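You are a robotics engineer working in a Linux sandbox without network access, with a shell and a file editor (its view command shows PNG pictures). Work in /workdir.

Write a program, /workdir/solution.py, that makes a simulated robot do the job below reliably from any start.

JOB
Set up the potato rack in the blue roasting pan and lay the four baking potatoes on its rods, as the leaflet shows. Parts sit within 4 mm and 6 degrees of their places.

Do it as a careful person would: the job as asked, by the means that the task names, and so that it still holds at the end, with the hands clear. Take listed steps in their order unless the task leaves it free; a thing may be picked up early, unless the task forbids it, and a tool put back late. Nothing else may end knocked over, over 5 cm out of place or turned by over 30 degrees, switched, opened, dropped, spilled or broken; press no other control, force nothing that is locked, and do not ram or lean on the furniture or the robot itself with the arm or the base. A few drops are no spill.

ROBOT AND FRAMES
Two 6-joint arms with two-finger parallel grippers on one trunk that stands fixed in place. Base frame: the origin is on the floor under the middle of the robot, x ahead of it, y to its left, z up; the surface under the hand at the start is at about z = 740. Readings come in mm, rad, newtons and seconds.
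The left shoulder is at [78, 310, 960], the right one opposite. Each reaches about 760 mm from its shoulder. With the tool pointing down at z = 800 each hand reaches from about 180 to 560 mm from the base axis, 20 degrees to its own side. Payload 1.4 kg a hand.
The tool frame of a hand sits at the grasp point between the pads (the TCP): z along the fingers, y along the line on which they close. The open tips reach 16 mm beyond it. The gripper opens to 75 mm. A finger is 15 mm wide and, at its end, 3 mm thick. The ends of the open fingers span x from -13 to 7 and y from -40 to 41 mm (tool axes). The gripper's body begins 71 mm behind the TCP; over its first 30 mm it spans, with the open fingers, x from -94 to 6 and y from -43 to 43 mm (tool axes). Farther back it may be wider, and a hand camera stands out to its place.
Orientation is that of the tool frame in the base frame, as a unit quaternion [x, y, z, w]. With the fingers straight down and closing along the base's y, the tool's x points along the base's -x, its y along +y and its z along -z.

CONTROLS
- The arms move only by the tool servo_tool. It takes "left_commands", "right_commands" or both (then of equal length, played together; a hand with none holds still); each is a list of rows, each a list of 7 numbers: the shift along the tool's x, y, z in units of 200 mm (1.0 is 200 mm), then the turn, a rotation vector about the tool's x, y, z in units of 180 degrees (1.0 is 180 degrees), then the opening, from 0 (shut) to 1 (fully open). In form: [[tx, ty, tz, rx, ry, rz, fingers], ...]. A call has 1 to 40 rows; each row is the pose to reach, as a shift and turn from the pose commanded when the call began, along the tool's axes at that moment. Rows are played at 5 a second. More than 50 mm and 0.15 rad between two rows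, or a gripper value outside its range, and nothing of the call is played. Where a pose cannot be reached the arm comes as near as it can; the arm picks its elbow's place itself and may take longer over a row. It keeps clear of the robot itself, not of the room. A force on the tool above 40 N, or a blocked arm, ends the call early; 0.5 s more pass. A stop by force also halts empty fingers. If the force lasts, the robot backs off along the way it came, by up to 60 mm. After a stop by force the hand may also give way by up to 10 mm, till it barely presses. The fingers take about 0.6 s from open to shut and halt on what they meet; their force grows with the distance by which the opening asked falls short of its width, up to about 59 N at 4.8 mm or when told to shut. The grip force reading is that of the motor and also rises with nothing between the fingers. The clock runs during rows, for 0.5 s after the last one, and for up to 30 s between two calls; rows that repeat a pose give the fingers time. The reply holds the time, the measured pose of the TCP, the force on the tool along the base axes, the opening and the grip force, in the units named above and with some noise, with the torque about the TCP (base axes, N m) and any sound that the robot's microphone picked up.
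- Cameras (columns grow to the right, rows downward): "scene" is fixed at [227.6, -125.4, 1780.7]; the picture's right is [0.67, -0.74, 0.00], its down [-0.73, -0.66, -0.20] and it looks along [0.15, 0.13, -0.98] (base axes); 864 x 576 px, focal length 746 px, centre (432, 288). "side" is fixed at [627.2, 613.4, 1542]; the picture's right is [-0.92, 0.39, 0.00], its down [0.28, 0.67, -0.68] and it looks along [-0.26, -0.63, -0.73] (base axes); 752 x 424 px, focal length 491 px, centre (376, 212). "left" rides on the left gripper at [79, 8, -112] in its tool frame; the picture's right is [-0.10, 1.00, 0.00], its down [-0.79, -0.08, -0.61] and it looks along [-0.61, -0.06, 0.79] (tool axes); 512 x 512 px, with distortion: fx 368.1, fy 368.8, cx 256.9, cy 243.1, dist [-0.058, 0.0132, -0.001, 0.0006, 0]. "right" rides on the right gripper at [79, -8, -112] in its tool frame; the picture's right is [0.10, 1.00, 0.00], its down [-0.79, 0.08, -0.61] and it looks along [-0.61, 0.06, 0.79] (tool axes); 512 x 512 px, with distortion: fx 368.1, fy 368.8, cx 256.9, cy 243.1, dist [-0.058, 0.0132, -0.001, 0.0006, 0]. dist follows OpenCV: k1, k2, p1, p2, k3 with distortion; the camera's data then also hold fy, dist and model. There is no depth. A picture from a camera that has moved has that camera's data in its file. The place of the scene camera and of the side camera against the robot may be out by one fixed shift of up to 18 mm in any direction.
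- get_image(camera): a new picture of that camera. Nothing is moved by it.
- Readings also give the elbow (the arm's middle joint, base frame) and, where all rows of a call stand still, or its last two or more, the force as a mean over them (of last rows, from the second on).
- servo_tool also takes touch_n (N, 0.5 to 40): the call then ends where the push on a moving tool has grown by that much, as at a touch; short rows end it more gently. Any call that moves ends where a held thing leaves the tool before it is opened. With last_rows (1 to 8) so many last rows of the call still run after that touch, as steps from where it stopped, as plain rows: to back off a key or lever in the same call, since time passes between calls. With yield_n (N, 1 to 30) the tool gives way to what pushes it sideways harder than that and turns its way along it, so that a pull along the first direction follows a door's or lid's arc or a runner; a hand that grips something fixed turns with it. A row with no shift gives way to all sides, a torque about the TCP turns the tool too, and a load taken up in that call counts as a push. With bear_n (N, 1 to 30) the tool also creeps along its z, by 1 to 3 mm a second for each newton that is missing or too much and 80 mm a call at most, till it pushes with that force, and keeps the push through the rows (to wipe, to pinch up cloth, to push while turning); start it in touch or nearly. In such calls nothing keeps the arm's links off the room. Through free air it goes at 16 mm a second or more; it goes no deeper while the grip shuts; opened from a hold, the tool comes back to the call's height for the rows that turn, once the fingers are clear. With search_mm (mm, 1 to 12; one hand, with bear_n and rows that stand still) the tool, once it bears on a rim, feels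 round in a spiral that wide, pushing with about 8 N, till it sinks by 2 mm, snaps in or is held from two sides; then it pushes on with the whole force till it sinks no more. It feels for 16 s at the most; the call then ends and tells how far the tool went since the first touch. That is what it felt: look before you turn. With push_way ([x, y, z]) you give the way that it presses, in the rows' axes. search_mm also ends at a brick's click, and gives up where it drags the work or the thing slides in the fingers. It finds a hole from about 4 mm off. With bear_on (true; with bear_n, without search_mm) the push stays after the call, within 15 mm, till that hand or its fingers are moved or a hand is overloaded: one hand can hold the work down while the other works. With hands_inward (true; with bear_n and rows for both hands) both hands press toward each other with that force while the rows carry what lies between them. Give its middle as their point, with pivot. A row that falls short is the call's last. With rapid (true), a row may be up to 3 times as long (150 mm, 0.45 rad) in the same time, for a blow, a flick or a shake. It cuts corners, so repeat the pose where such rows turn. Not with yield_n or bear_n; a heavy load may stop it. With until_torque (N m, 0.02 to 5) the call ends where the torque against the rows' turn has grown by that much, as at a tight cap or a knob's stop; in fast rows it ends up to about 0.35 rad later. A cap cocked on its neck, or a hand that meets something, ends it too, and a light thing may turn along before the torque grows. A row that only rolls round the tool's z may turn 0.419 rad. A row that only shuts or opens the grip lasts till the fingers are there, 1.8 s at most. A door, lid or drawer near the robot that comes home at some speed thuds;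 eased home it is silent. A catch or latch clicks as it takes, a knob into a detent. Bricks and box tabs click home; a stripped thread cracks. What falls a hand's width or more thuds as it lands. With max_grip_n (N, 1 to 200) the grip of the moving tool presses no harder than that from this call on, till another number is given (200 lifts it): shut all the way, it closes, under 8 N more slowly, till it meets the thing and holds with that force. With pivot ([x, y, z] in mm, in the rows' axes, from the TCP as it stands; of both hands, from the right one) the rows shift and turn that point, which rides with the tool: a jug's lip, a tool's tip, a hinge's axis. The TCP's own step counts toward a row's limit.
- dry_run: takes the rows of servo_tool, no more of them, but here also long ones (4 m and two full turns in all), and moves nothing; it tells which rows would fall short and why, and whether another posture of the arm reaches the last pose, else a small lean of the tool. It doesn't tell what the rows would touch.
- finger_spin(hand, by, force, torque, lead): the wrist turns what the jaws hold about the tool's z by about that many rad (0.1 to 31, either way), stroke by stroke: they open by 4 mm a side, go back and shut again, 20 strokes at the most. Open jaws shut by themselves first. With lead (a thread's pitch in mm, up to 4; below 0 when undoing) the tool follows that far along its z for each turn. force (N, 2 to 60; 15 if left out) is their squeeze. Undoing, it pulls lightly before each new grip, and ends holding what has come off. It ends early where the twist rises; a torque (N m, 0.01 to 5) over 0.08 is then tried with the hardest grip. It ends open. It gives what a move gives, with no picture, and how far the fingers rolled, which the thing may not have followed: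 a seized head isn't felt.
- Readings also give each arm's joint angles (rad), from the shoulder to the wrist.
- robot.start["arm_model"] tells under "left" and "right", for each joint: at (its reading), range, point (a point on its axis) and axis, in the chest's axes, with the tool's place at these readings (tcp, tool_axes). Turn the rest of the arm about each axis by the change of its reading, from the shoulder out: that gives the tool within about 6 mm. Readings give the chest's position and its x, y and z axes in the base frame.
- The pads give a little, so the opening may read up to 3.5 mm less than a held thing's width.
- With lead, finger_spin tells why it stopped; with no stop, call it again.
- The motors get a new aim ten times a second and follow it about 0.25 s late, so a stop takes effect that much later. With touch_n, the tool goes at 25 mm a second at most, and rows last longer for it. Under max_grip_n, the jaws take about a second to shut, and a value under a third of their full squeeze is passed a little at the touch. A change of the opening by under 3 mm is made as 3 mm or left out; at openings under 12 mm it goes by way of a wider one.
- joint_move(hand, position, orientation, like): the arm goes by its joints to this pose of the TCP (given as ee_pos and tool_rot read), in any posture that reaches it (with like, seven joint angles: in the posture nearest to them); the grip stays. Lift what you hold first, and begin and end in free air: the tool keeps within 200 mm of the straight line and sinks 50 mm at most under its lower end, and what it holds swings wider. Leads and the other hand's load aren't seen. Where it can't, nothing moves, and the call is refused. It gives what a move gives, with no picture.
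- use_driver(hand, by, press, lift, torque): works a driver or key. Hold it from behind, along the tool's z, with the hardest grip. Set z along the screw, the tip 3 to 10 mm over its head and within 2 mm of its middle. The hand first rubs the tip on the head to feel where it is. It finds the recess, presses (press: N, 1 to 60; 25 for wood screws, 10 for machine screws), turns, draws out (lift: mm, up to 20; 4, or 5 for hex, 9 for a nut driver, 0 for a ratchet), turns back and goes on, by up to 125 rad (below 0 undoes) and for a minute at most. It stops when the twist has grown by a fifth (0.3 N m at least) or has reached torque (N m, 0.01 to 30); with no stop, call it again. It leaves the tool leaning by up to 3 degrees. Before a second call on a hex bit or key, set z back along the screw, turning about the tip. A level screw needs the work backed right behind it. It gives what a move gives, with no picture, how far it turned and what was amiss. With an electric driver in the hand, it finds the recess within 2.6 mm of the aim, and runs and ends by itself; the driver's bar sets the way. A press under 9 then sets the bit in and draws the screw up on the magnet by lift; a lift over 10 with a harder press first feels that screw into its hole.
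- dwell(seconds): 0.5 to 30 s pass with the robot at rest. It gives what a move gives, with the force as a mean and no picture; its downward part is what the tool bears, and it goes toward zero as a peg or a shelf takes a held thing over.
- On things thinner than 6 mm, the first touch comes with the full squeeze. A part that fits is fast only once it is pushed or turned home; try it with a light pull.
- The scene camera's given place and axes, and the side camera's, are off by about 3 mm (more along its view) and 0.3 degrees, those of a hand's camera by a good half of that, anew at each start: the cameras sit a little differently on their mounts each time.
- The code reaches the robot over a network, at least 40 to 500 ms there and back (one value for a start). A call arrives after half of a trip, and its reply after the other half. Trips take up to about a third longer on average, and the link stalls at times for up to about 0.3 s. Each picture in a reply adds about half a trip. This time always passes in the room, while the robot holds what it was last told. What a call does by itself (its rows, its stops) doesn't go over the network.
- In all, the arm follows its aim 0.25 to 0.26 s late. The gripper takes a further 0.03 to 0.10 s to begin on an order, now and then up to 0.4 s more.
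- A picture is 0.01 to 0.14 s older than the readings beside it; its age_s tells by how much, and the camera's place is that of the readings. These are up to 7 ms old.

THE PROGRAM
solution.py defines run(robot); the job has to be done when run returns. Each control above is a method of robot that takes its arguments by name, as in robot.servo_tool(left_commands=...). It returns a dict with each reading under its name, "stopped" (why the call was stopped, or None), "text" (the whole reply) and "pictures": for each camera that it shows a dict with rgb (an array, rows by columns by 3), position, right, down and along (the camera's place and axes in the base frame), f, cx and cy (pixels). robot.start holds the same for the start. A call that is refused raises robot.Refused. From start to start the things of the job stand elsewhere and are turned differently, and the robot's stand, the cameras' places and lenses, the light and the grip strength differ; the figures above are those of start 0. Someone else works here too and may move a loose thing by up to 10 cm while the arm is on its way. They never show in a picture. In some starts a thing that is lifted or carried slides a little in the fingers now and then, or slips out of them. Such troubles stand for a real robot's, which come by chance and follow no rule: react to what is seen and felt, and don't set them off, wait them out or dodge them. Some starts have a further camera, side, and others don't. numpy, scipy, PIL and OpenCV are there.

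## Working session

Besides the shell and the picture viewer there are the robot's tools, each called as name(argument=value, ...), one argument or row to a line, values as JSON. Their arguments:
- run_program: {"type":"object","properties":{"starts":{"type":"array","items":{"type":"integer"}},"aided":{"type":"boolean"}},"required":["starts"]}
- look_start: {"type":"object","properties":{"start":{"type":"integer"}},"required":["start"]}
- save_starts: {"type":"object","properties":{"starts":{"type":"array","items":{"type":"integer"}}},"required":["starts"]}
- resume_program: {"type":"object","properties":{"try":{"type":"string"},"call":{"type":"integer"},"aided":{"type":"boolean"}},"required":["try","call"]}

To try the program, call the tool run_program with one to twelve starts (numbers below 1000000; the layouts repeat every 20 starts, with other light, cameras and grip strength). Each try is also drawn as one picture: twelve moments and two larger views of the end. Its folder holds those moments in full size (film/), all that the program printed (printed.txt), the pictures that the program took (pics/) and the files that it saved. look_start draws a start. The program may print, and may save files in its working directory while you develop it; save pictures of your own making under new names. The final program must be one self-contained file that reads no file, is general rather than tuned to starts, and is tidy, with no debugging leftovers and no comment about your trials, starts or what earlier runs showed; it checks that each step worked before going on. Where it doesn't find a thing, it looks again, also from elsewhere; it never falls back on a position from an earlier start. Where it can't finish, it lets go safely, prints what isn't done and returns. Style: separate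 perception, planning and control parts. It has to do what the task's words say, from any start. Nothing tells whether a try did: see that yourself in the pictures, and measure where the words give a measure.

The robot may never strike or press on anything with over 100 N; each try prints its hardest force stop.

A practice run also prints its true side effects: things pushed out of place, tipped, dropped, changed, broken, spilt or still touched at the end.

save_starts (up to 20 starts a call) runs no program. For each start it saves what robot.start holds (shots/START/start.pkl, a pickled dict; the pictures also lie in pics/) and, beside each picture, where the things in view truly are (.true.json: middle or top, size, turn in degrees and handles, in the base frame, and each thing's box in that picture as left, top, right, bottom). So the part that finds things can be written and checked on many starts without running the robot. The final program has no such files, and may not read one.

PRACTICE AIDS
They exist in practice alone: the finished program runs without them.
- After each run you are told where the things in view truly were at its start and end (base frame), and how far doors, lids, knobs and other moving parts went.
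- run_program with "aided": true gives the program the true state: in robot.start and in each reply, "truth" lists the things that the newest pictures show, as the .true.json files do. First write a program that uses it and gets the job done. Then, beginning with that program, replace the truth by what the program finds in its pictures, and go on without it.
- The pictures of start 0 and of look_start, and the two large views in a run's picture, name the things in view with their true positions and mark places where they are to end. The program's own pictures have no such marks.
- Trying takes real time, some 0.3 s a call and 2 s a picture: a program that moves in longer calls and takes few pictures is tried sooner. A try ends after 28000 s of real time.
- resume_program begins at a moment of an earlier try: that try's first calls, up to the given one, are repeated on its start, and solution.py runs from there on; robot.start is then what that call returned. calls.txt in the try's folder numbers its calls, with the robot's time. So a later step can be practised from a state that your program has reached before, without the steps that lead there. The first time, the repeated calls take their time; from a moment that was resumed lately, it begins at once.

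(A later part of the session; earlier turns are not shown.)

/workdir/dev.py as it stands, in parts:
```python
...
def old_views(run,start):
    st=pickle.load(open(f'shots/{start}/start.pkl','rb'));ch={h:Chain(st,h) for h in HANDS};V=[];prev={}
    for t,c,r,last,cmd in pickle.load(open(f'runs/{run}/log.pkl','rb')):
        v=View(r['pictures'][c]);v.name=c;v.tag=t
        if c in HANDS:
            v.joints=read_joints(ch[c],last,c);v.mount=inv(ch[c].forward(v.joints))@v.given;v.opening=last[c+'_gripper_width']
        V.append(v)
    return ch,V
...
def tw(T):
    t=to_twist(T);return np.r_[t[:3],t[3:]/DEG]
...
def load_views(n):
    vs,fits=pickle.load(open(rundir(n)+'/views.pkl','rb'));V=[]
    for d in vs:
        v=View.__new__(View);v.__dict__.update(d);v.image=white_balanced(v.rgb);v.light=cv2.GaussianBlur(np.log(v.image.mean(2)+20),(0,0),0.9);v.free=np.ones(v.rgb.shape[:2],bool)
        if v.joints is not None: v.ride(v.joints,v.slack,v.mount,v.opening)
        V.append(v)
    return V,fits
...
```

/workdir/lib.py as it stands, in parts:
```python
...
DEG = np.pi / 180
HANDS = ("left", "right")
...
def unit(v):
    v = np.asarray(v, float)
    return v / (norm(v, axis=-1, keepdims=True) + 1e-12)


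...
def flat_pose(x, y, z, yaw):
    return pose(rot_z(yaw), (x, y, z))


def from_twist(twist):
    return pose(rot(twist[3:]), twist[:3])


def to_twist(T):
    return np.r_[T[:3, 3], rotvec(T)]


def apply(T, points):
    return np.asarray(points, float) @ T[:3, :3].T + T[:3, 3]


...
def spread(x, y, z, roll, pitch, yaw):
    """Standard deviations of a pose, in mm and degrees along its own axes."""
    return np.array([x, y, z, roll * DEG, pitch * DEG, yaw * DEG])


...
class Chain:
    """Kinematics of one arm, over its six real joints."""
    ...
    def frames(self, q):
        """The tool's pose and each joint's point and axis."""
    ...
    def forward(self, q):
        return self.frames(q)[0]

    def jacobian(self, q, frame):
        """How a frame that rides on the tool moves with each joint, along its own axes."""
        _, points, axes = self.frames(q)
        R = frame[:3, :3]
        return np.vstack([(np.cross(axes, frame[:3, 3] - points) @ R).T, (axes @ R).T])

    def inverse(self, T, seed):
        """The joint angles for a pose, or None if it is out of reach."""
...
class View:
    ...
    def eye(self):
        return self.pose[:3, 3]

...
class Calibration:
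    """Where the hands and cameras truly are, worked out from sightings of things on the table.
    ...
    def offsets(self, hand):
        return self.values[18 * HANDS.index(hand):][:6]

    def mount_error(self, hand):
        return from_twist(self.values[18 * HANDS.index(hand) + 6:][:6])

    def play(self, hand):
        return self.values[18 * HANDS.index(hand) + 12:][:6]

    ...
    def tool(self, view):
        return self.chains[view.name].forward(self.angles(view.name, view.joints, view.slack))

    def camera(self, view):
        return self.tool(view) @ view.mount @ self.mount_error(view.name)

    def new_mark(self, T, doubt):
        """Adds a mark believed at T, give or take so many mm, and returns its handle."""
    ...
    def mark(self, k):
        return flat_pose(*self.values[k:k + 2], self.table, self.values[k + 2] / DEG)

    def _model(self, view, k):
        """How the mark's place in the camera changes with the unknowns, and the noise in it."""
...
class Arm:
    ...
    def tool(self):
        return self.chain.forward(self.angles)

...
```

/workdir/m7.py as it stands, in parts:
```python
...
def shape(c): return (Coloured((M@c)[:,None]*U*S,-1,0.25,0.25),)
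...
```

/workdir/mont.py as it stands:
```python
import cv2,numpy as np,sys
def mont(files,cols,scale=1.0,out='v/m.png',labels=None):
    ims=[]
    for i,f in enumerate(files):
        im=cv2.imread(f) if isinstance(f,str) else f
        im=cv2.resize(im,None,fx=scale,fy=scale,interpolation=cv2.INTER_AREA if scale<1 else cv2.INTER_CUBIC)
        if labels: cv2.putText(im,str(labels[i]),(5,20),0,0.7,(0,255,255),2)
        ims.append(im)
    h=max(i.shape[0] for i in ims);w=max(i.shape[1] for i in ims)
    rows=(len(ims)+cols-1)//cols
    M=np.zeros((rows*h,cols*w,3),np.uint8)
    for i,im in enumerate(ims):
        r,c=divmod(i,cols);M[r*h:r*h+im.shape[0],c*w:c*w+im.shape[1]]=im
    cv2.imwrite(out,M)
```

```bash
cd /workdir; cat > g2.py <<'E'
from dev import *
D={**pickle.load(open('g1_0.pkl','rb')),**pickle.load(open('g1_1.pkl','rb'))}
CH={}
def chains(start):
    if start not in CH:
        st=pickle.load(open(f'shots/{start}/start.pkl','rb'));CH[start]={h:Chain(st,h) for h in HANDS}
    return CH[start]
def feats(ch,q,mode):
    T,p,a=ch.frames(q);cols=[]
    masses=[(p[2],2),(p[3],3),(apply(T,(-20,0,-110)),6)]
    def col(j,v):
        c=np.zeros(6);c[j]=v;cols.append(c)
    if mode>=1:
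        for j in (1,2,3,4):
            for m,last in masses:
                if j<last: col(j,-np.cross(a[j],m-p[j])[2]/100*DEG)
    return np.array(cols).T.reshape(6,-1)
class Vw: pass
def solve(mode,G=None,verbose=False):
    st={}
    for key,(P,S) in D.items():
        cal=Calibration(chains(key[1]));k=cal.new_mark(P,12.);st[key]=(cal,k)
    ng=feats(chains(0)['left'],np.ones(6),mode).shape[1];g=np.zeros(ng)
    for it in range(6):
        H=np.eye(ng)/1.0**2;b=-g/1.0**2;keep=[];allchi=[];RES={}
        for key,(P,S) in D.items():
            cal,k=st[key];n=len(cal.values)
            A=np.zeros((n+ng,n+ng));r=np.zeros(n+ng);A[:n,:n]=np.diag(cal.sigma**-2.);r[:n]=(cal.prior-cal.values)/cal.sigma**2
            for i,name,q,slack,mount,opening,seen,cov in S:
                v=Vw();v.name=name;v.slack=slack;v.mount=mount;F=feats(cal.chains[name],q,mode);v.joints=q+F@g
                J,noise=cal._model(v,k);arm=18*HANDS.index(name)
                J=np.c_[J,J[:,arm:arm+6]@F]
                miss=to_twist(inv(cal.mark(k))@cal.camera(v)@seen);W=inv(cov+noise);chi=np.sqrt(miss@W@miss);allchi.append(chi)
                RES[key+(i,)]=(chi,miss,q,name,opening)
                W=W*min(1,3.5/chi)**(1 if it<2 else 2);A+=J.T@W@J;r+=J.T@W@miss
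            C=inv(A[:n,:n]);H+=A[n:,n:]-A[n:,:n]@C@A[:n,n:];b+=r[n:]-A[n:,:n]@C@r[:n];keep.append((cal,C,r[:n],A[:n,n:]))
        dg=np.linalg.solve(H,b) if ng else g;g=g+dg
        for cal,C,r,B in keep: cal.values=cal.values+C@(r-B@dg)
    allchi=np.array(allchi)
    print('mode',mode,'chi median',np.median(allchi).round(3),'rms',np.sqrt((np.minimum(allchi,5)**2).mean()).round(3),'>3.5:',(allchi>3.5).sum(),len(allchi))
    if ng: print(' g',g,'\n sd',np.sqrt(np.diag(inv(H))))
    E=np.array([np.r_[cal.values[k:k+2]-D[key][0][:2,3],cal.values[k+2]/DEG,cal.values[36]] for key,(cal,k) in st.items()])
    print(' pan err mean',E.mean(0),'sd',E.std(0))
    O=np.array([cal.offsets(h)/DEG for cal,k in st.values() for h in HANDS]);print(' offsets mean',O.mean(0),'sd',O.std(0))
    O=np.array([cal.play(h)/DEG for cal,k in st.values() for h in HANDS]);print(' play mean',O.mean(0),'sd',O.std(0))
    O=np.array([tw(cal.mount_error(h)) for cal,k in st.values() for h in HANDS]);print(' mount mean',O.mean(0),'sd',O.std(0))
    return st,g,RES
if __name__=='__main__':
    for mode in (0,1):
        st,g,RES=solve(mode)
        for k,(chi,miss,q,name,o) in RES.items():
            if k[:2]==(20,10): print(k,name,round(chi,1),miss*[1,1,1,1/DEG,1/DEG,1/DEG],round(q[2]/DEG))
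        print(st[(20,10)][0].offsets('right')/DEG,st[(20,10)][0].offsets('left')/DEG)
E
time python3 g2.py
```

```text
mode 0 chi median 1.513 rms 2.34 >3.5: 96 678
 pan err mean [-1.94 -1.81 -0.66  0.83] sd [6.42 7.37 2.63 1.12]
 offsets mean [ 0.16  0.13  0.16  0.32  0.75 -0.45] sd [1.04 0.62 0.72 2.13 1.48 2.17]
 play mean [0.16 0.05 0.04 0.04 0.06 0.07] sd [0.01 0.02 0.01 0.01 0.01 0.01]
 mount mean [-0.02 -0.17 -0.03 -0.02  0.04  0.04] sd [0.66 1.13 1.45 0.11 0.09 0.09]
(20, 10, 0) left 1.3 [-0.55 -0.38 -0.27  0.14  0.03  0.02] 53
(20, 10, 1) left 0.9 [-0.39 -0.04 -0.14  0.07  0.15 -0.09] 40
(20, 10, 2) left 1.2 [-0.07 -0.18 -0.54 -0.08 -0.18 -0.03] 30
(20, 10, 3) left 1.7 [-0.14 -0.1   1.32 -0.11  0.02  0.06] 58
(20, 10, 4) right 0.8 [-0.37 -0.53 -0.28 -0.17  0.08 -0.  ] 52
(20, 10, 5) right 1.8 [ 1.29  0.23 -0.79  0.26 -0.13 -0.04] 62
(20, 10, 6) right 2.7 [ 0.71 -0.46  2.33 -0.15 -0.17 -0.07] 52
(20, 10, 7) right 3.1 [ 0.39  0.05 -1.54  0.38 -0.06  0.08] 82
(20, 10, 10) right 1.4 [ 0.05  0.11 -0.44 -0.22  0.02  0.  ] 65
(20, 10, 11) right 0.7 [-0.52  0.34  0.19 -0.01 -0.03  0.11] 77
(20, 10, 12) right 0.6 [-0.61  0.15 -0.35 -0.01  0.1   0.05] 77
(20, 10, 13) right 12.9 [-5.54  0.05  6.38 -0.06 -0.38  0.31] 30
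(20, 10, 16) left 2.0 [ 1.87  0.65 -1.22  0.06 -0.34  0.07] 60
[ 1.65 -0.71  1.13 -4.47  0.5  -0.51] [-1.31  0.52  0.33 -0.66 -0.3  -2.64]
mode 1 chi median 1.489 rms 2.317 >3.5: 89 678
 g [ 0.19 -0.31  0.05  0.43 -0.36  0.81  0.68] 
 sd [0.11 0.16 0.13 0.27 0.24 0.16 0.2 ]
 pan err mean [-1.82 -1.53 -0.65  1.29] sd [6.47 7.31 2.61 1.12]
 offsets mean [ 0.17  0.83 -0.01  0.25  0.81 -0.43] sd [1.02 0.6  0.69 2.11 1.47 2.17]
 play mean [0.16 0.05 0.04 0.03 0.06 0.07] sd [0.01 0.02 0.01 0.01 0.01 0.01]
 mount mean [-0.07 -0.46  0.1  -0.02  0.03  0.03] sd [0.65 1.12 1.45 0.11 0.1  0.09]
(20, 10, 0) left 1.3 [-0.64 -0.37 -0.4   0.14  0.03  0.03] 53
(20, 10, 1) left 0.7 [-0.18 -0.25 -0.08  0.03  0.09 -0.08] 40
(20, 10, 2) left 1.2 [ 0.11 -0.12 -0.46 -0.07 -0.23 -0.02] 30
(20, 10, 3) left 1.8 [-0.31 -0.02  1.29 -0.08  0.06  0.06] 58
(20, 10, 4) right 0.8 [-0.06 -0.43 -0.22 -0.14 -0.02 -0.01] 52
(20, 10, 5) right 1.9 [ 1.33  0.38 -0.71  0.29 -0.16 -0.04] 62
(20, 10, 6) right 2.7 [ 0.88 -0.4   2.43 -0.14 -0.22 -0.06] 52
(20, 10, 7) right 3.0 [ 0.03 -0.06 -1.77  0.35  0.03  0.08] 82
(20, 10, 10) right 1.3 [ 0.1   0.07 -0.3  -0.23 -0.01 -0.01] 65
(20, 10, 11) right 0.7 [-0.62  0.32  0.15 -0.01  0.01  0.1 ] 77
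(20, 10, 12) right 0.7 [-0.73  0.11 -0.42 -0.01  0.15  0.05] 77
(20, 10, 13) right 13.3 [-5.65  0.02  6.68 -0.06 -0.42  0.31] 30
(20, 10, 16) left 2.0 [ 1.74  0.6  -1.27  0.07 -0.31  0.05] 60
[ 1.67  0.01  0.84 -4.39  0.56 -0.49] [-1.33  1.28  0.16 -0.78 -0.26 -2.64]
real	0m5.738s
user	0m5.763s
sys	0m0.071s
```

```bash
cd /workdir; cat > g3.py <<'E'
from g2 import *
st,g,RES=solve(0)
for k,(chi,miss,q,name,o) in RES.items():
    if chi>4.5: print(k,name[0],round(chi,1),(miss*[1,1,1,1/DEG,1/DEG,1/DEG]).round(1),round(q[2]/DEG),round(o))
M,F=pickle.load(open('runs/020_start10/moves.pkl','rb'))
V,_=load_views((20,10))
for n,kw,r in M:
    if 33<n<48: print(n,list(kw)[0][0],len(list(kw.values())[0]),round(r['time'],1),np.array(r['right_joint angles'])/DEG,r['right_ee_pos'],r['right_contact_force'])
print(V[13].joints/DEG,tw(V[13].mount),tw(V[12].mount))
E
python3 g3.py; cat runs/020_start10/calls.txt | sed -n 36,46p | cut -c1-200; ls runs/020_start10/pics | head -50 | tr '\n' ' '
```

```text
mode 0 chi median 1.513 rms 2.34 >3.5: 96 678
 pan err mean [-1.94 -1.81 -0.66  0.83] sd [6.42 7.37 2.63 1.12]
 offsets mean [ 0.16  0.13  0.16  0.32  0.75 -0.45] sd [1.04 0.62 0.72 2.13 1.48 2.17]
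 play mean [0.16 0.05 0.04 0.04 0.06 0.07] sd [0.01 0.02 0.01 0.01 0.01 0.01]
 mount mean [-0.02 -0.17 -0.03 -0.02  0.04  0.04] sd [0.66 1.13 1.45 0.11 0.09 0.09]
(11, 0, 17) l 5.8 [ 4.   0.7 -3.8  0.  -1.4 -0.2] 75 4
(12, 6, 50) r 15.8 [ 2.9 17.8 -4.1 -0.7 -0.6 -0.5] 64 7
(12, 6, 53) r 5.0 [ 0.1 -0.2 -2.7  0.7  0.3  0.5] 33 0
(13, 7, 45) r 24.9 [ 2.8 18.9 -6.5 -0.1 -0.2 -0.1] 58 7
(13, 7, 46) r 24.2 [ 2.5 16.4 -6.9 -0.1 -1.  -0. ] 58 7
(14, 10, 6) r 6.0 [-1.5 -1.6  1.9 -0.6 -0.3 -0.2] 52 0
(14, 10, 16) r 15.1 [-7.3 -0.2  6.5 -0.3 -0.2  0.3] 30 22
(14, 10, 26) r 4.9 [ 0.4 -1.4  1.9 -0.3  0.6  0.2] 58 8
(14, 7, 51) r 25.8 [ 3.1 18.6 -6.4 -0.3 -0.4 -0.1] 57 7
(14, 7, 52) r 25.9 [ 2.9 18.7 -6.9 -0.1 -0.3 -0.1] 57 7
(14, 7, 53) r 8.8 [ 0.8  6.7 -2.4  0.2 -0.2  0.1] 57 7
(15, 11, 44) r 21.0 [ 5.1 16.2 -8.9  0.2 -1.6  0. ] 59 7
(15, 11, 45) r 10.2 [ 4.8  8.1 -6.7 -0.   1.9 -0. ] 59 7
(15, 8, 5) r 4.5 [-0.8 -0.6  2.  -0.5 -0.9 -0.2] 34 0
(15, 8, 13) r 5.7 [ 0.9  4.9  1.5  0.9 -1.5  0.2] 26 21
(15, 8, 44) r 12.1 [ 4.6 -4.5 -8.4 -0.   0.5  0. ] 59 7
(15, 8, 45) r 14.2 [ 4.5  5.5 -8.2 -0.1 -0.5 -0.1] 59 7
(17, 11, 19) l 5.5 [ 4.1  0.8 -3.7  0.1 -1.3 -0.1] 68 4
(17, 11, 20) l 5.1 [ 4.1  0.7 -3.7  0.1 -1.2 -0.1] 68 4
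(17, 11, 46) r 16.5 [ 6.5  8.1 -8.1  0.   0.3 -0.1] 61 7
(17, 11, 47) r 14.4 [ 4.4  4.6 -8.1 -0.1 -0.8 -0.1] 60 7
(18, 10, 6) r 4.6 [-0.6 -1.   2.2 -0.5 -0.1 -0.1] 52 0
(18, 10, 12) r 12.7 [-5.9  0.2  6.2 -0.2 -0.1  0.3] 31 23
(18, 10, 16) l 26.0 [-20.5  -1.8   7.9   0.1   0.4   0.3] 71 5
(18, 8, 5) r 5.5 [-0.1 -0.7  1.9 -0.5 -0.9 -0.3] 33 0
(18, 8, 14) r 6.3 [ 1.8  3.7  0.9  0.9 -1.6  0.1] 27 21
(18, 8, 43) r 12.7 [ 5.7 -1.7 -8.8 -0.   1.5  0. ] 56 7
(18, 8, 44) r 15.3 [ 5.9  5.1 -8.5  0.1 -0.1 -0. ] 56 7
(19, 10, 13) r 13.8 [-6.2 -0.6  6.6 -0.2 -0.2  0.3] 29 23
(19, 10, 17) l 26.2 [-22.4  -2.1   8.7   0.    0.8   0.3] 71 5
(19, 10, 55) r 13.4 [ -1.3 -40.1  -5.   -0.3  -8.5  -0.2] 60 7
(20, 16, 46) r 13.2 [ 1.7 14.9 -4.6 -0.2 -0.2 -0.1] 58 7
(20, 16, 47) r 14.7 [ 1.9 18.5 -6.1 -0.3 -0.3 -0. ] 57 7
(20, 4, 40) r 13.4 [ 0.8  4.5 -7.8  0.2 -0.5  0.1] 67 18
(20, 4, 44) r 11.3 [ 1.3 12.  -3.7 -0.5 -0.3 -0.5] 58 7
(20, 4, 45) r 22.2 [ 2.  17.  -6.1 -0.2  0.1 -0.1] 57 7
(20, 9, 28) r 5.3 [ 0.2  2.7 -0.2  0.2  1.1  0.2] 61 7
(20, 9, 47) r 8.3 [-0.2  0.8 -1.2  0.9 -0.7  0.8] 57 7
(20, 9, 48) r 16.0 [ 8.2  8.7 -7.2 -0.3 -0.1 -0.2] 59 7
(11, 1, 11) r 27.2 [-10.2   0.7   2.5   0.3  -2.7   0.4] 71 5
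(11, 5, 18) l 27.1 [-22.8  -1.8   9.2   0.1   0.9   0.3] 75 4
(12, 9, 28) r 6.3 [-0.3 -4.5 -0.   0.2  0.2  0.1] 65 18
(12, 9, 51) r 13.4 [ 7.5  7.6 -7.8 -0.3  1.1 -0.2] 62 7
(12, 9, 55) r 10.8 [-2.2  8.6 -1.6 -0.4  1.4  0.5] 28 0
(13, 8, 5) r 5.5 [-0.3 -0.9  2.3 -0.5 -0.8 -0.2] 33 0
(13, 8, 15) r 5.9 [ 1.6  3.5  1.2  0.8 -1.3  0.1] 28 22
(14, 11, 44) r 14.7 [ 4.8 13.2 -7.3  0.1 -1.  -0.1] 58 7
(14, 11, 45) r 12.6 [ 3.1 12.4 -5.9 -0.5 -0.8 -0.3] 57 7
(14, 8, 5) r 6.0 [-0.7 -0.3  2.4 -0.3 -1.4 -0.3] 33 0
(14, 8, 13) r 5.0 [ 0.4  3.7  0.9 -0.2  0.1  0.4] 27 21
(14, 8, 18) l 5.5 [ 4.6  0.3 -2.4 -0.1 -1.3 -0.1] 88 4
(14, 8, 46) r 16.1 [ 6.7  6.4 -9.3 -0.   0.8 -0.1] 59 7
(14, 8, 47) r 17.1 [ 6.   8.1 -8.6  0.  -0.6 -0.1] 58 7
(14, 8, 48) r 16.0 [  4.8   3.4 -10.8  -0.1  -1.1  -0.2] 58 7
(15, 7, 17) l 26.1 [-15.6  -1.2   5.   -0.   -0.7   0.1] 74 4
(15, 7, 45) r 15.4 [ 3.1 17.3 -4.8  0.  -0.6  0.1] 59 7
(15, 7, 46) r 26.6 [ 3.1 20.1 -6.9  0.  -0.3 -0. ] 59 7
(15, 7, 47) r 26.5 [ 2.4 18.9 -7.  -0.2 -0.7 -0.1] 59 7
(17, 0, 18) l 11.0 [ 1.6 -0.4  0.2 -1.6 -2.1  0.1] 47 22
(18, 7, 18) l 5.1 [ 5.4  0.4 -2.5 -0.  -1.1 -0.2] 74 4
(18, 7, 22) l 5.8 [ 5.4  0.8 -2.9  0.  -1.1 -0.1] 74 4
(18, 7, 47) r 29.6 [ 3.9 19.8 -6.1 -0.5 -1.  -0.3] 59 8
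(19, 0, 17) l 4.5 [ 2.8 -0.  -2.6 -0.  -1.1 -0.2] 74 4
(19, 8, 5) r 6.2 [-2.1 -1.   1.6 -0.4 -1.1 -0.3] 34 0
(19, 8, 28) r 12.2 [-0.1 -9.1  1.9 -0.3  1.7  0.3] 59 7
(19, 8, 46) r 15.0 [  4.8   4.  -10.   -0.3  -0.6  -0.2] 58 7
(20, 10, 13) r 12.9 [-5.5  0.   6.4 -0.1 -0.4  0.3] 30 22
(20, 2, 42) r 13.3 [ 5.  15.2 -6.5 -0.8  0.7 -0.3] 56 7
(20, 2, 43) r 15.0 [ 2.   7.4 -3.6 -0.3 -1.4 -0.2] 57 7
(20, 5, 46) r 13.6 [ 4.7 10.8 -5.1 -0.1 -1.1 -0.2] 57 7
35 r 2 63.8 [10.71 47.5   0.   77.01 35.12 94.02 10.77] [545.9, -212.1, 808.6] [-0.4, 0.0, -1.0]
37 r 8 66.5 [10.6  48.87  0.   76.89 35.18 94.02 10.77] [542.6, -212.8, 797.9] [-2.4, -1.0, 0.3]
38 r 8 68.8 [10.71 50.71  0.   76.49 34.21 94.08 10.77] [543.6, -212.5, 785.2] [-1.3, -0.2, -0.6]
39 r 6 70.7 [10.71 51.39  0.   76.38 33.69 94.08 10.77] [544.1, -212.3, 779.9] [0.1, -0.1, 0.6]
40 r 6 72.7 [10.2  55.29  0.   70.02 39.59 93.22 10.49] [545.4, -214.1, 774.7] [-2.0, 1.0, -0.6]
41 r 2 73.8 [10.2  55.29  0.   69.67 39.71 93.22 10.43] [545.8, -213.9, 775.2] [-0.5, 1.1, -0.5]
42 r 5 75.5 [10.31 51.11  0.   66.58 46.58 93.28 10.43] [545.7, -213.4, 821.5] [-0.5, 1.0, -1.4]
43 r 12 78.6 [  5.67  64.29   0.    29.91  78.78  75.4  -50.42] [565.2, -239.9, 871.5] [-4.4, 0.0, -1.8]
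45 r 2 80.2 [  5.79  64.23   0.    29.68  78.9   75.29 -50.31] [565.1, -239.6, 872.8] [-2.2, 0.4, -0.7]
46 r 14 83.7 [-30.02   4.7    0.   103.08  75.    89.21 -27.27] [261.2, -436.9, 966.9] [1.6, 0.4, 1.0]
47 l 2 84.8 [-30.02   4.7    0.   103.08  75.    89.21 -27.27] [261.1, -436.9, 966.9] [2.2, 0.3, 1.6]
[  5.76  64.31  29.82  78.84  75.33 -50.33] [  79.5    -7.85 -112.23  -30.5   -27.68   81.08] [  79.51   -7.85 -112.23  -30.5   -27.66   81.08]
36 64.0 s get_image
37 66.5 s servo_tool
38 68.8 s servo_tool
39 70.7 s servo_tool
40 72.7 s servo_tool
41 73.8 s servo_tool
42 75.5 s servo_tool
43 78.6 s servo_tool
44 78.8 s get_image
45 80.2 s servo_tool
46 83.7 s servo_tool
000_left.json 000_left.png 000_right.json 000_right.png 000_scene.json 000_scene.png 000_side.json 000_side.png 006_scene.json 006_scene.png 009_left.json 009_left.png 011_left.json 011_left.png 014_left.json 014_left.png 016_left.json 016_left.png 020_right.json 020_right.png 023_right.json 023_right.png 025_right.json 025_right.png 028_right.json 028_right.png 033_right.json 033_right.png 038_right.json 038_right.png 041_right.json 041_right.png 043_right.json 043_right.png 045_right.json 045_right.png 056_right.json 056_right.png 063_left.json 063_left.png 068_left.json 068_left.png 071_left.json 071_left.png 
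```

```bash
cd /workdir; cat > g4.py <<'E'
from g2 import *
from scipy.optimize import least_squares
import sys
def fit(keys,extra,verbose=True):
    start=keys[0][1];ch=chains(start);S=[s for k in keys for s in D[k][1] if s[1]=='right' and (s[0]<8 or (s[5]>15 and s[0]<20) or 3<s[5]<6)]
    P=D[keys[0]][0]
    n=22
    def res(x,det=False):
        off,mo,pl,pan=x[:6]*DEG,x[6:12]*[1,1,1,DEG,DEG,DEG],x[12:18]*DEG,x[18:22];e=x[22:]
        c=copy.deepcopy(ch['right']);gain=np.zeros(6)
        if extra=='len':
            u=unit(c.points[2]-c.points[1]);f=unit(c.points[3]-c.points[2])
            c.points[2:]+=u*e[0];c.points[3:]+=f*e[1];c.tool[:3,3]+=u*e[0]+f*e[1]
        if extra=='gain': gain=e/100
        M=flat_pose(P[0,3]+pan[0],P[1,3]+pan[1],740+pan[2],pan[3]);R=[];out=[]
        for i,name,q,slack,mount,o,seen,cov in S:
            qq=q+off-pl*slack+gain*(q-1)
            miss=to_twist(inv(M)@c.forward(qq)@mount@from_twist(mo)@seen);J=c.jacobian(qq,M)
            L=np.linalg.cholesky(inv(cov+J@J.T*(0.09*DEG)**2+np.diag(spread(.4,.4,.4,.08,.08,.08)**2)))
            R.append(L.T@miss);out.append((i,round(norm(R[-1]),1),(miss*[1,1,1,1/DEG,1/DEG,1/DEG]).round(1),round(q[2]/DEG)))
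        if det: return out
        return np.r_[np.concatenate(R),x[:6]/5,x[6:12]/[1.5,1.5,1.5,.2,.2,.2],(x[12:18]-[.15,.05,.04,.04,.06,.07])/.04,pan/[20,20,2,4],e/5]
    r=least_squares(res,np.zeros(n+{'':0,'len':2,'gain':6}[extra]),loss='soft_l1',f_scale=4)
    print(keys,extra,'cost',round(r.cost,1),'off',r.x[:6],'mount',r.x[6:9],'pan',r.x[18:22],'extra',r.x[22:])
    if verbose:
        for o in res(r.x,True): print('   ',*o)
for keys in ([(20,10),(19,10)],[(18,8)]):
    for extra in ('','len','gain'): fit(keys,extra,extra=='')
print(chains(10)['right'].points,chains(10)['right'].axes,chains(10)['right'].tool)
E
python3 g4.py
```

```text
[(20, 10), (19, 10)]  cost 103.2 off [ 0.75 -1.62  3.04 -5.48  0.43 -0.2 ] mount [-1.66 -0.8   0.57] pan [ 9.16  2.58 -2.92 -0.16] extra []
    4 2.3 [ 0.4 -0.9 -1.7 -0.2  0.2 -0. ] 52
    5 2.9 [ 2.3 -0.1 -1.5  0.3 -0.2 -0.1] 62
    6 2.3 [ 1.8 -0.3  1.5 -0.1 -0.2 -0.1] 52
    7 3.7 [-0.2 -0.5 -1.9  0.4 -0.   0.1] 82
    10 2.3 [ 0.3  0.2 -1.3 -0.2  0.1 -0. ] 65
    11 0.9 [-0.5  0.3  0.5  0.1 -0.   0.1] 77
    12 0.8 [-0.8 -0.  -0.3  0.1  0.2  0. ] 77
    13 9.0 [-2.7  0.9  6.  -0.  -0.3  0.2] 30
    4 2.0 [ 0.2 -0.8 -1.7 -0.1  0.2 -0. ] 52
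    5 2.5 [ 2.   0.3 -1.1  0.3 -0.2 -0.1] 62
    6 2.4 [ 1.6 -0.1  1.5 -0.1 -0.2 -0.2] 52
    7 3.7 [-0.6 -0.6 -2.3  0.4  0.   0.1] 82
    10 2.3 [ 0.1  0.  -1.6 -0.3  0.  -0. ] 64
    11 0.9 [-0.5  0.2  0.3  0.1  0.  -0. ] 76
    12 1.0 [-0.4  0.2 -0.5  0.1  0.1 -0.1] 76
    13 9.4 [-2.9  0.8  6.3 -0.1 -0.3  0.2] 29
[(20, 10), (19, 10)] len cost 48.9 off [ 0.72 -0.92  2.54 -5.56  0.5  -0.62] mount [-1.38 -3.76  2.47] pan [17.7   4.6   2.39  0.27] extra [16.28 -4.23]
[(20, 10), (19, 10)] gain cost 51.2 off [ 1.26 -3.53  5.86 -5.8   0.39 -0.84] mount [-1.04 -2.41  2.66] pan [ 1.45 -2.27  1.09  0.23] extra [ 2.31  6.36  0.61  0.44 -0.76  0.27]
[(18, 8)]  cost 34.3 off [ 0.43 -1.29  2.22  0.68  2.7  -1.81] mount [-0.32 -1.6  -2.97] pan [-8.23 -5.99  0.05 -0.1 ] extra []
    4 1.7 [-0.2  0.  -0.5 -0.   0.3  0.1] 41
    5 5.0 [-0.3 -1.1  1.9 -0.5 -0.8 -0.2] 33
    6 1.3 [-1.1 -0.3 -1.2 -0.1  0.2 -0. ] 37
    7 1.1 [-0.3  0.4  0.   0.1  0.1  0. ] 62
    11 2.1 [ 0.4 -1.  -0.2 -0.5 -0.3 -0.1] 62
    12 0.9 [-0.1 -0.2  0.2  0.1  0.2 -0.1] 73
    13 1.0 [-0.1 -0.4 -0.   0.1  0.2 -0. ] 74
    14 5.6 [ 1.4  3.   1.1  0.9 -1.5  0.1] 27
[(18, 8)] len cost 34.1 off [ 0.43 -1.33  2.27  0.67  2.7  -1.8 ] mount [-0.4  -1.4  -3.02] pan [-8.3  -6.03 -0.23 -0.11] extra [-0.97  0.75]
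[(18, 8)] gain cost 32.9 off [ 0.49 -1.98  3.37  0.18  2.7  -1.93] mount [-0.27 -1.58 -2.97] pan [-9.91 -7.41  0.06 -0.04] extra [ 0.51 -1.75 -1.26  0.18 -0.44  0.04]
[[  60.  -300.   919.1]
 [  73.8 -314.4  960. ]
 [ 145.6 -389.5 1202.7]
 [ 319.9 -571.8 1198.5]
 [ 347.6 -600.8 1124.8]
 [ 320.4 -572.7 1089.2]] [[ 0.    0.    1.  ]
 [ 0.72  0.69  0.  ]
 [ 0.72  0.69  0.  ]
 [ 0.72  0.69  0.  ]
 [-0.69  0.72 -0.01]
 [ 0.   -0.01 -1.  ]] [[  -1.      0.      0.    276.5 ]
 [   0.      1.     -0.01 -574.  ]
 [  -0.     -0.01   -1.    958.2 ]
 [   0.      0.      0.      1.  ]]
```

```bash
cd /workdir; cat > g5.py <<'E'
from g2 import *
for key in [(20,10),(19,10),(18,8),(20,16),(20,9)]:
    P,S=D[key];ch=chains(key[1]);print(key)
    for i,name,q,slack,mount,o,seen,cov in S:
        if name!='right' or 6<o<9 or i>30: continue
        T=P@inv(seen)@inv(mount);qq=ch[name].inverse(T,q)
        J=ch[name].jacobian(q,P);Ji=inv(J);sd=np.sqrt(np.diag(Ji@cov@Ji.T))/DEG
        if qq is not None: print('  ',i,(q/DEG).round(0),'dq',(qq-q)/DEG,'sum234 %.2f'%((qq-q)[1:4].sum()/DEG),'sd',sd[1:4].round(1),slack.round(0))
E
python3 g5.py
```

```text
(20, 10)
   4 [20. 45. 52. 76. 89.  0.] dq [ 0.52 -4.98  8.15 -7.41  0.56 -0.41] sum234 -4.24 sd [0.6 1.1 0.8] [ 1.  1. -0.  1. -1.  1.]
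   5 [ 13.  42.  62.  69.  81. -39.] dq [ 0.9  -4.07  6.15 -6.09  0.87 -0.32] sum234 -4.02 sd [0.4 0.8 0.7] [-1. -1.  0.  1. -1. -1.]
   6 [ 11.  52.  52.  77.  75. -76.] dq [ 0.7  -4.22  7.71 -7.56  0.36 -0.5 ] sum234 -4.07 sd [0.6 1.3 1. ] [-1.  1. -0.  1. -1. -1.]
   7 [19. 40. 82. 36. 88. -4.] dq [ 0.79 -3.61  5.27 -5.6   1.09 -0.26] sum234 -3.93 sd [0.1 0.3 0.3] [ 1. -1. -0.  1.  1.  1.]
   10 [10. 50. 65. 50. 93. 10.] dq [ 0.2  -4.37  7.43 -7.19  0.32 -0.67] sum234 -4.13 sd [0.3 0.6 0.6] [ 1.  1.  0. -0.  1.  1.]
   11 [11. 47. 77. 35. 94. 11.] dq [ 0.31 -3.68  6.22 -6.56  0.58 -0.53] sum234 -4.03 sd [0.2 0.4 0.5] [ 1. -1.  1. -1.  1.  1.]
   12 [11. 47. 77. 35. 94. 11.] dq [ 0.46 -3.82  6.41 -6.72  0.67 -0.56] sum234 -4.14 sd [0.2 0.4 0.4] [ 0. -0.  0. -1. -1.  1.]
   13 [  6.  64.  30.  79.  75. -50.] dq [ 0.44 -3.99  8.69 -8.52  0.51 -0.44] sum234 -3.81 sd [1.1 2.2 1.3] [-1.  1. -1.  1. -1.  0.]
(19, 10)
   4 [20. 45. 52. 76. 90. -0.] dq [ 0.54 -4.86  7.98 -7.28  0.6  -0.4 ] sum234 -4.17 sd [0.6 1.1 0.8] [ 1.  1. -1.  1.  0.  1.]
   5 [ 13.  42.  62.  69.  81. -39.] dq [ 0.88 -4.05  6.12 -6.12  0.89 -0.35] sum234 -4.06 sd [0.4 0.9 0.7] [-1. -1.  1.  0. -1. -1.]
   6 [ 11.  52.  52.  78.  75. -77.] dq [ 0.65 -4.02  7.4  -7.32  0.34 -0.6 ] sum234 -3.94 sd [0.7 1.4 1. ] [-1.  1. -1.  1. -1. -1.]
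   7 [19. 40. 82. 36. 88. -3.] dq [ 0.77 -3.6   5.23 -5.55  1.06 -0.28] sum234 -3.92 sd [0.1 0.2 0.3] [ 1. -0.  0. -1.  1.  1.]
   10 [10. 51. 64. 51. 92. 10.] dq [ 0.17 -4.22  7.18 -6.96  0.18 -0.66] sum234 -4.01 sd [0.3 0.7 0.6] [ 1.  1. -1.  0.  1.  0.]
   11 [11. 48. 76. 36. 94. 11.] dq [ 0.33 -3.74  6.29 -6.63  0.6  -0.63] sum234 -4.08 sd [0.2 0.4 0.4] [ 1. -1.  1. -1.  1.  1.]
   12 [10. 48. 76. 36. 94. 11.] dq [ 0.46 -3.84  6.53 -6.77  0.64 -0.59] sum234 -4.08 sd [0.2 0.5 0.5] [ 0.  1. -1.  1.  1. -1.]
   13 [  6.  65.  29.  79.  76. -50.] dq [ 0.44 -4.24  9.28 -8.91  0.46 -0.39] sum234 -3.87 sd [1.2 2.5 1.5] [-1.  1. -1.  1. -1. -1.]
(18, 8)
   4 [38. 55. 41. 68. 95. 18.] dq [ 0.35  1.02 -2.23  2.46  2.54 -1.81] sum234 1.25 sd [0.6 1.3 0.9] [ 1.  1. -1. -0.  1.  0.]
   6 [ 31.  60.  37.  71.  77. -44.] dq [ 0.25  4.11 -8.59  6.14  2.37 -2.23] sum234 1.65 sd [1.2 2.5 1.8] [-1.  0.  1. -1. -1. -1.]
   7 [36. 52. 62. 40. 93. 12.] dq [ 0.25  0.47 -0.91  1.91  2.42 -2.03] sum234 1.46 sd [0.2 0.4 0.4] [ 1. -1.  0. -1.  1.  1.]
   8 [ 43.  48.  51.  64. 102.  44.] dq [ 0.65  1.36 -2.51  2.75  2.79 -1.61] sum234 1.59 sd [0.4 0.8 0.5] [ 1. -0. -1.  1.  1.  1.]
   11 [27. 52. 62. 45. 98. 27.] dq [ 0.6   0.7  -1.45  2.2   1.82 -1.79] sum234 1.45 sd [0.2 0.5 0.5] [-1.  1. -1.  1.  1.  1.]
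   12 [ 28.  49.  73.  31. 100.  27.] dq [ 0.62  0.21 -0.39  1.51  2.67 -1.74] sum234 1.33 sd [0.1 0.3 0.3] [ 1. -1.  1. -1.  0. -1.]
   13 [ 28.  49.  74.  30. 100.  27.] dq [ 0.83  0.21 -0.46  1.57  2.69 -1.71] sum234 1.32 sd [0.1 0.3 0.3] [-0. -1.  1. -1.  1. -0.]
(20, 16)
   4 [ 31.  45.  52.  76.  88. -13.] dq [-1.32  0.16 -0.01  1.34 -1.26 -1.6 ] sum234 1.49 sd [0.9 1.7 1.2] [ 1.  1. -1.  1. -1.  1.]
   5 [ 34.  49.  48.  78.  90. -21.] dq [-1.37  0.21  0.11  1.05 -1.44 -1.51] sum234 1.37 sd [0.9 1.7 1.1] [ 1.  1. -1.  1.  1. -1.]
   6 [ 28.  39.  72.  60.  78. -61.] dq [-1.34  1.8  -2.08  2.74 -1.68 -1.9 ] sum234 2.46 sd [0.4 0.7 0.6] [-1. -1.  1. -1. -1. -1.]
   7 [36. 34. 91. 28. 96. 10.] dq [-1.55  1.31 -1.48  2.6  -2.05 -1.87] sum234 2.43 sd [0.1 0.3 0.3] [ 1. -1.  1. -1. -0. -1.]
   10 [ 26.  38.  86.  37. 100.  24.] dq [-1.15  1.28 -1.17  1.69 -2.15 -1.84] sum234 1.79 sd [0.2 0.4 0.5] [-1.  1. -0. -1.  1.  1.]
   11 [ 27.  36.  95.  24. 102.  25.] dq [-1.44  1.43 -1.37  1.94 -2.15 -1.85] sum234 2.00 sd [0.1 0.2 0.3] [ 1. -1.  1. -1.  1.  1.]
   12 [ 27.  36.  96.  23. 102.  25.] dq [-1.46  1.44 -1.3   1.86 -2.15 -1.84] sum234 2.00 sd [0.1 0.2 0.3] [ 1. -1.  1. -1.  1.  0.]
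   13 [ 27.  36.  96.  23. 102.  25.] dq [-1.37  1.38 -1.28  1.88 -2.01 -1.79] sum234 1.98 sd [0.1 0.2 0.3] [ 1. -1.  0. -0. -1.  0.]
   14 [ 23.  52.  52.  66.  85. -37.] dq [-1.09  1.8  -2.75  2.98 -1.77 -1.62] sum234 2.03 sd [0.7 1.3 0.9] [-1.  1.  1. -0. -1. -1.]
(20, 9)
   4 [35. 50. 47. 67. 91.  3.] dq [-0.08  4.01 -6.99  5.34  2.43 -1.75] sum234 2.35 sd [0.7 1.4 1. ] [ 1.  1. -1. -1.  1.  1.]
   5 [ 31.  56.  38.  73.  82. -22.] dq [  0.31   8.16 -15.39   9.86   2.58  -1.53] sum234 2.63 sd [0.9 1.8 1.2] [-1.  1. -1.  1. -1. -0.]
   6 [ 29.  54.  45.  68.  76. -47.] dq [  0.31   6.47 -11.71   8.19   2.26  -1.7 ] sum234 2.96 sd [0.6 1.3 1. ] [-1.  0. -1.  1. -1. -1.]
   7 [35. 52. 60. 40. 92. 11.] dq [-0.01  3.   -5.06  4.73  2.43 -1.61] sum234 2.66 sd [0.2 0.4 0.4] [ 1. -0. -1.  1.  1.  1.]
   10 [27. 55. 56. 47. 97. 27.] dq [ 0.46  2.89 -4.77  4.    2.52 -1.61] sum234 2.12 sd [0.2 0.5 0.5] [-1.  1.  1.  1.  1.  1.]
   11 [ 28.  51.  69.  32. 100.  27.] dq [ 0.16  2.5  -3.92  3.8   2.52 -1.53] sum234 2.38 sd [0.1 0.3 0.3] [ 1. -1.  1. -1.  1.  0.]
   12 [ 28.  52.  69.  32. 100.  27.] dq [ 0.17  2.34 -3.88  3.77  2.53 -1.51] sum234 2.22 sd [0.2 0.3 0.4] [ 1.  1. -0.  1.  1. -1.]
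   13 [28. 51. 69. 32. 99. 27.] dq [ 0.3   2.47 -3.76  3.6   2.59 -1.61] sum234 2.30 sd [0.1 0.3 0.3] [-0. -1. -1.  1. -0. -1.]
   14 [ 28.  51.  69.  32. 100.  27.] dq [ 0.36  2.5  -3.93  3.82  2.47 -1.56] sum234 2.39 sd [0.1 0.3 0.3] [-1. -1. -1.  1.  1.  1.]
   15 [ 19.  51.  56.  49.  71. -36.] dq [ 0.74  3.96 -6.86  5.61  2.69 -1.18] sum234 2.71 sd [0.3 0.8 0.6] [-1.  0. -1.  1. -1. -0.]
```

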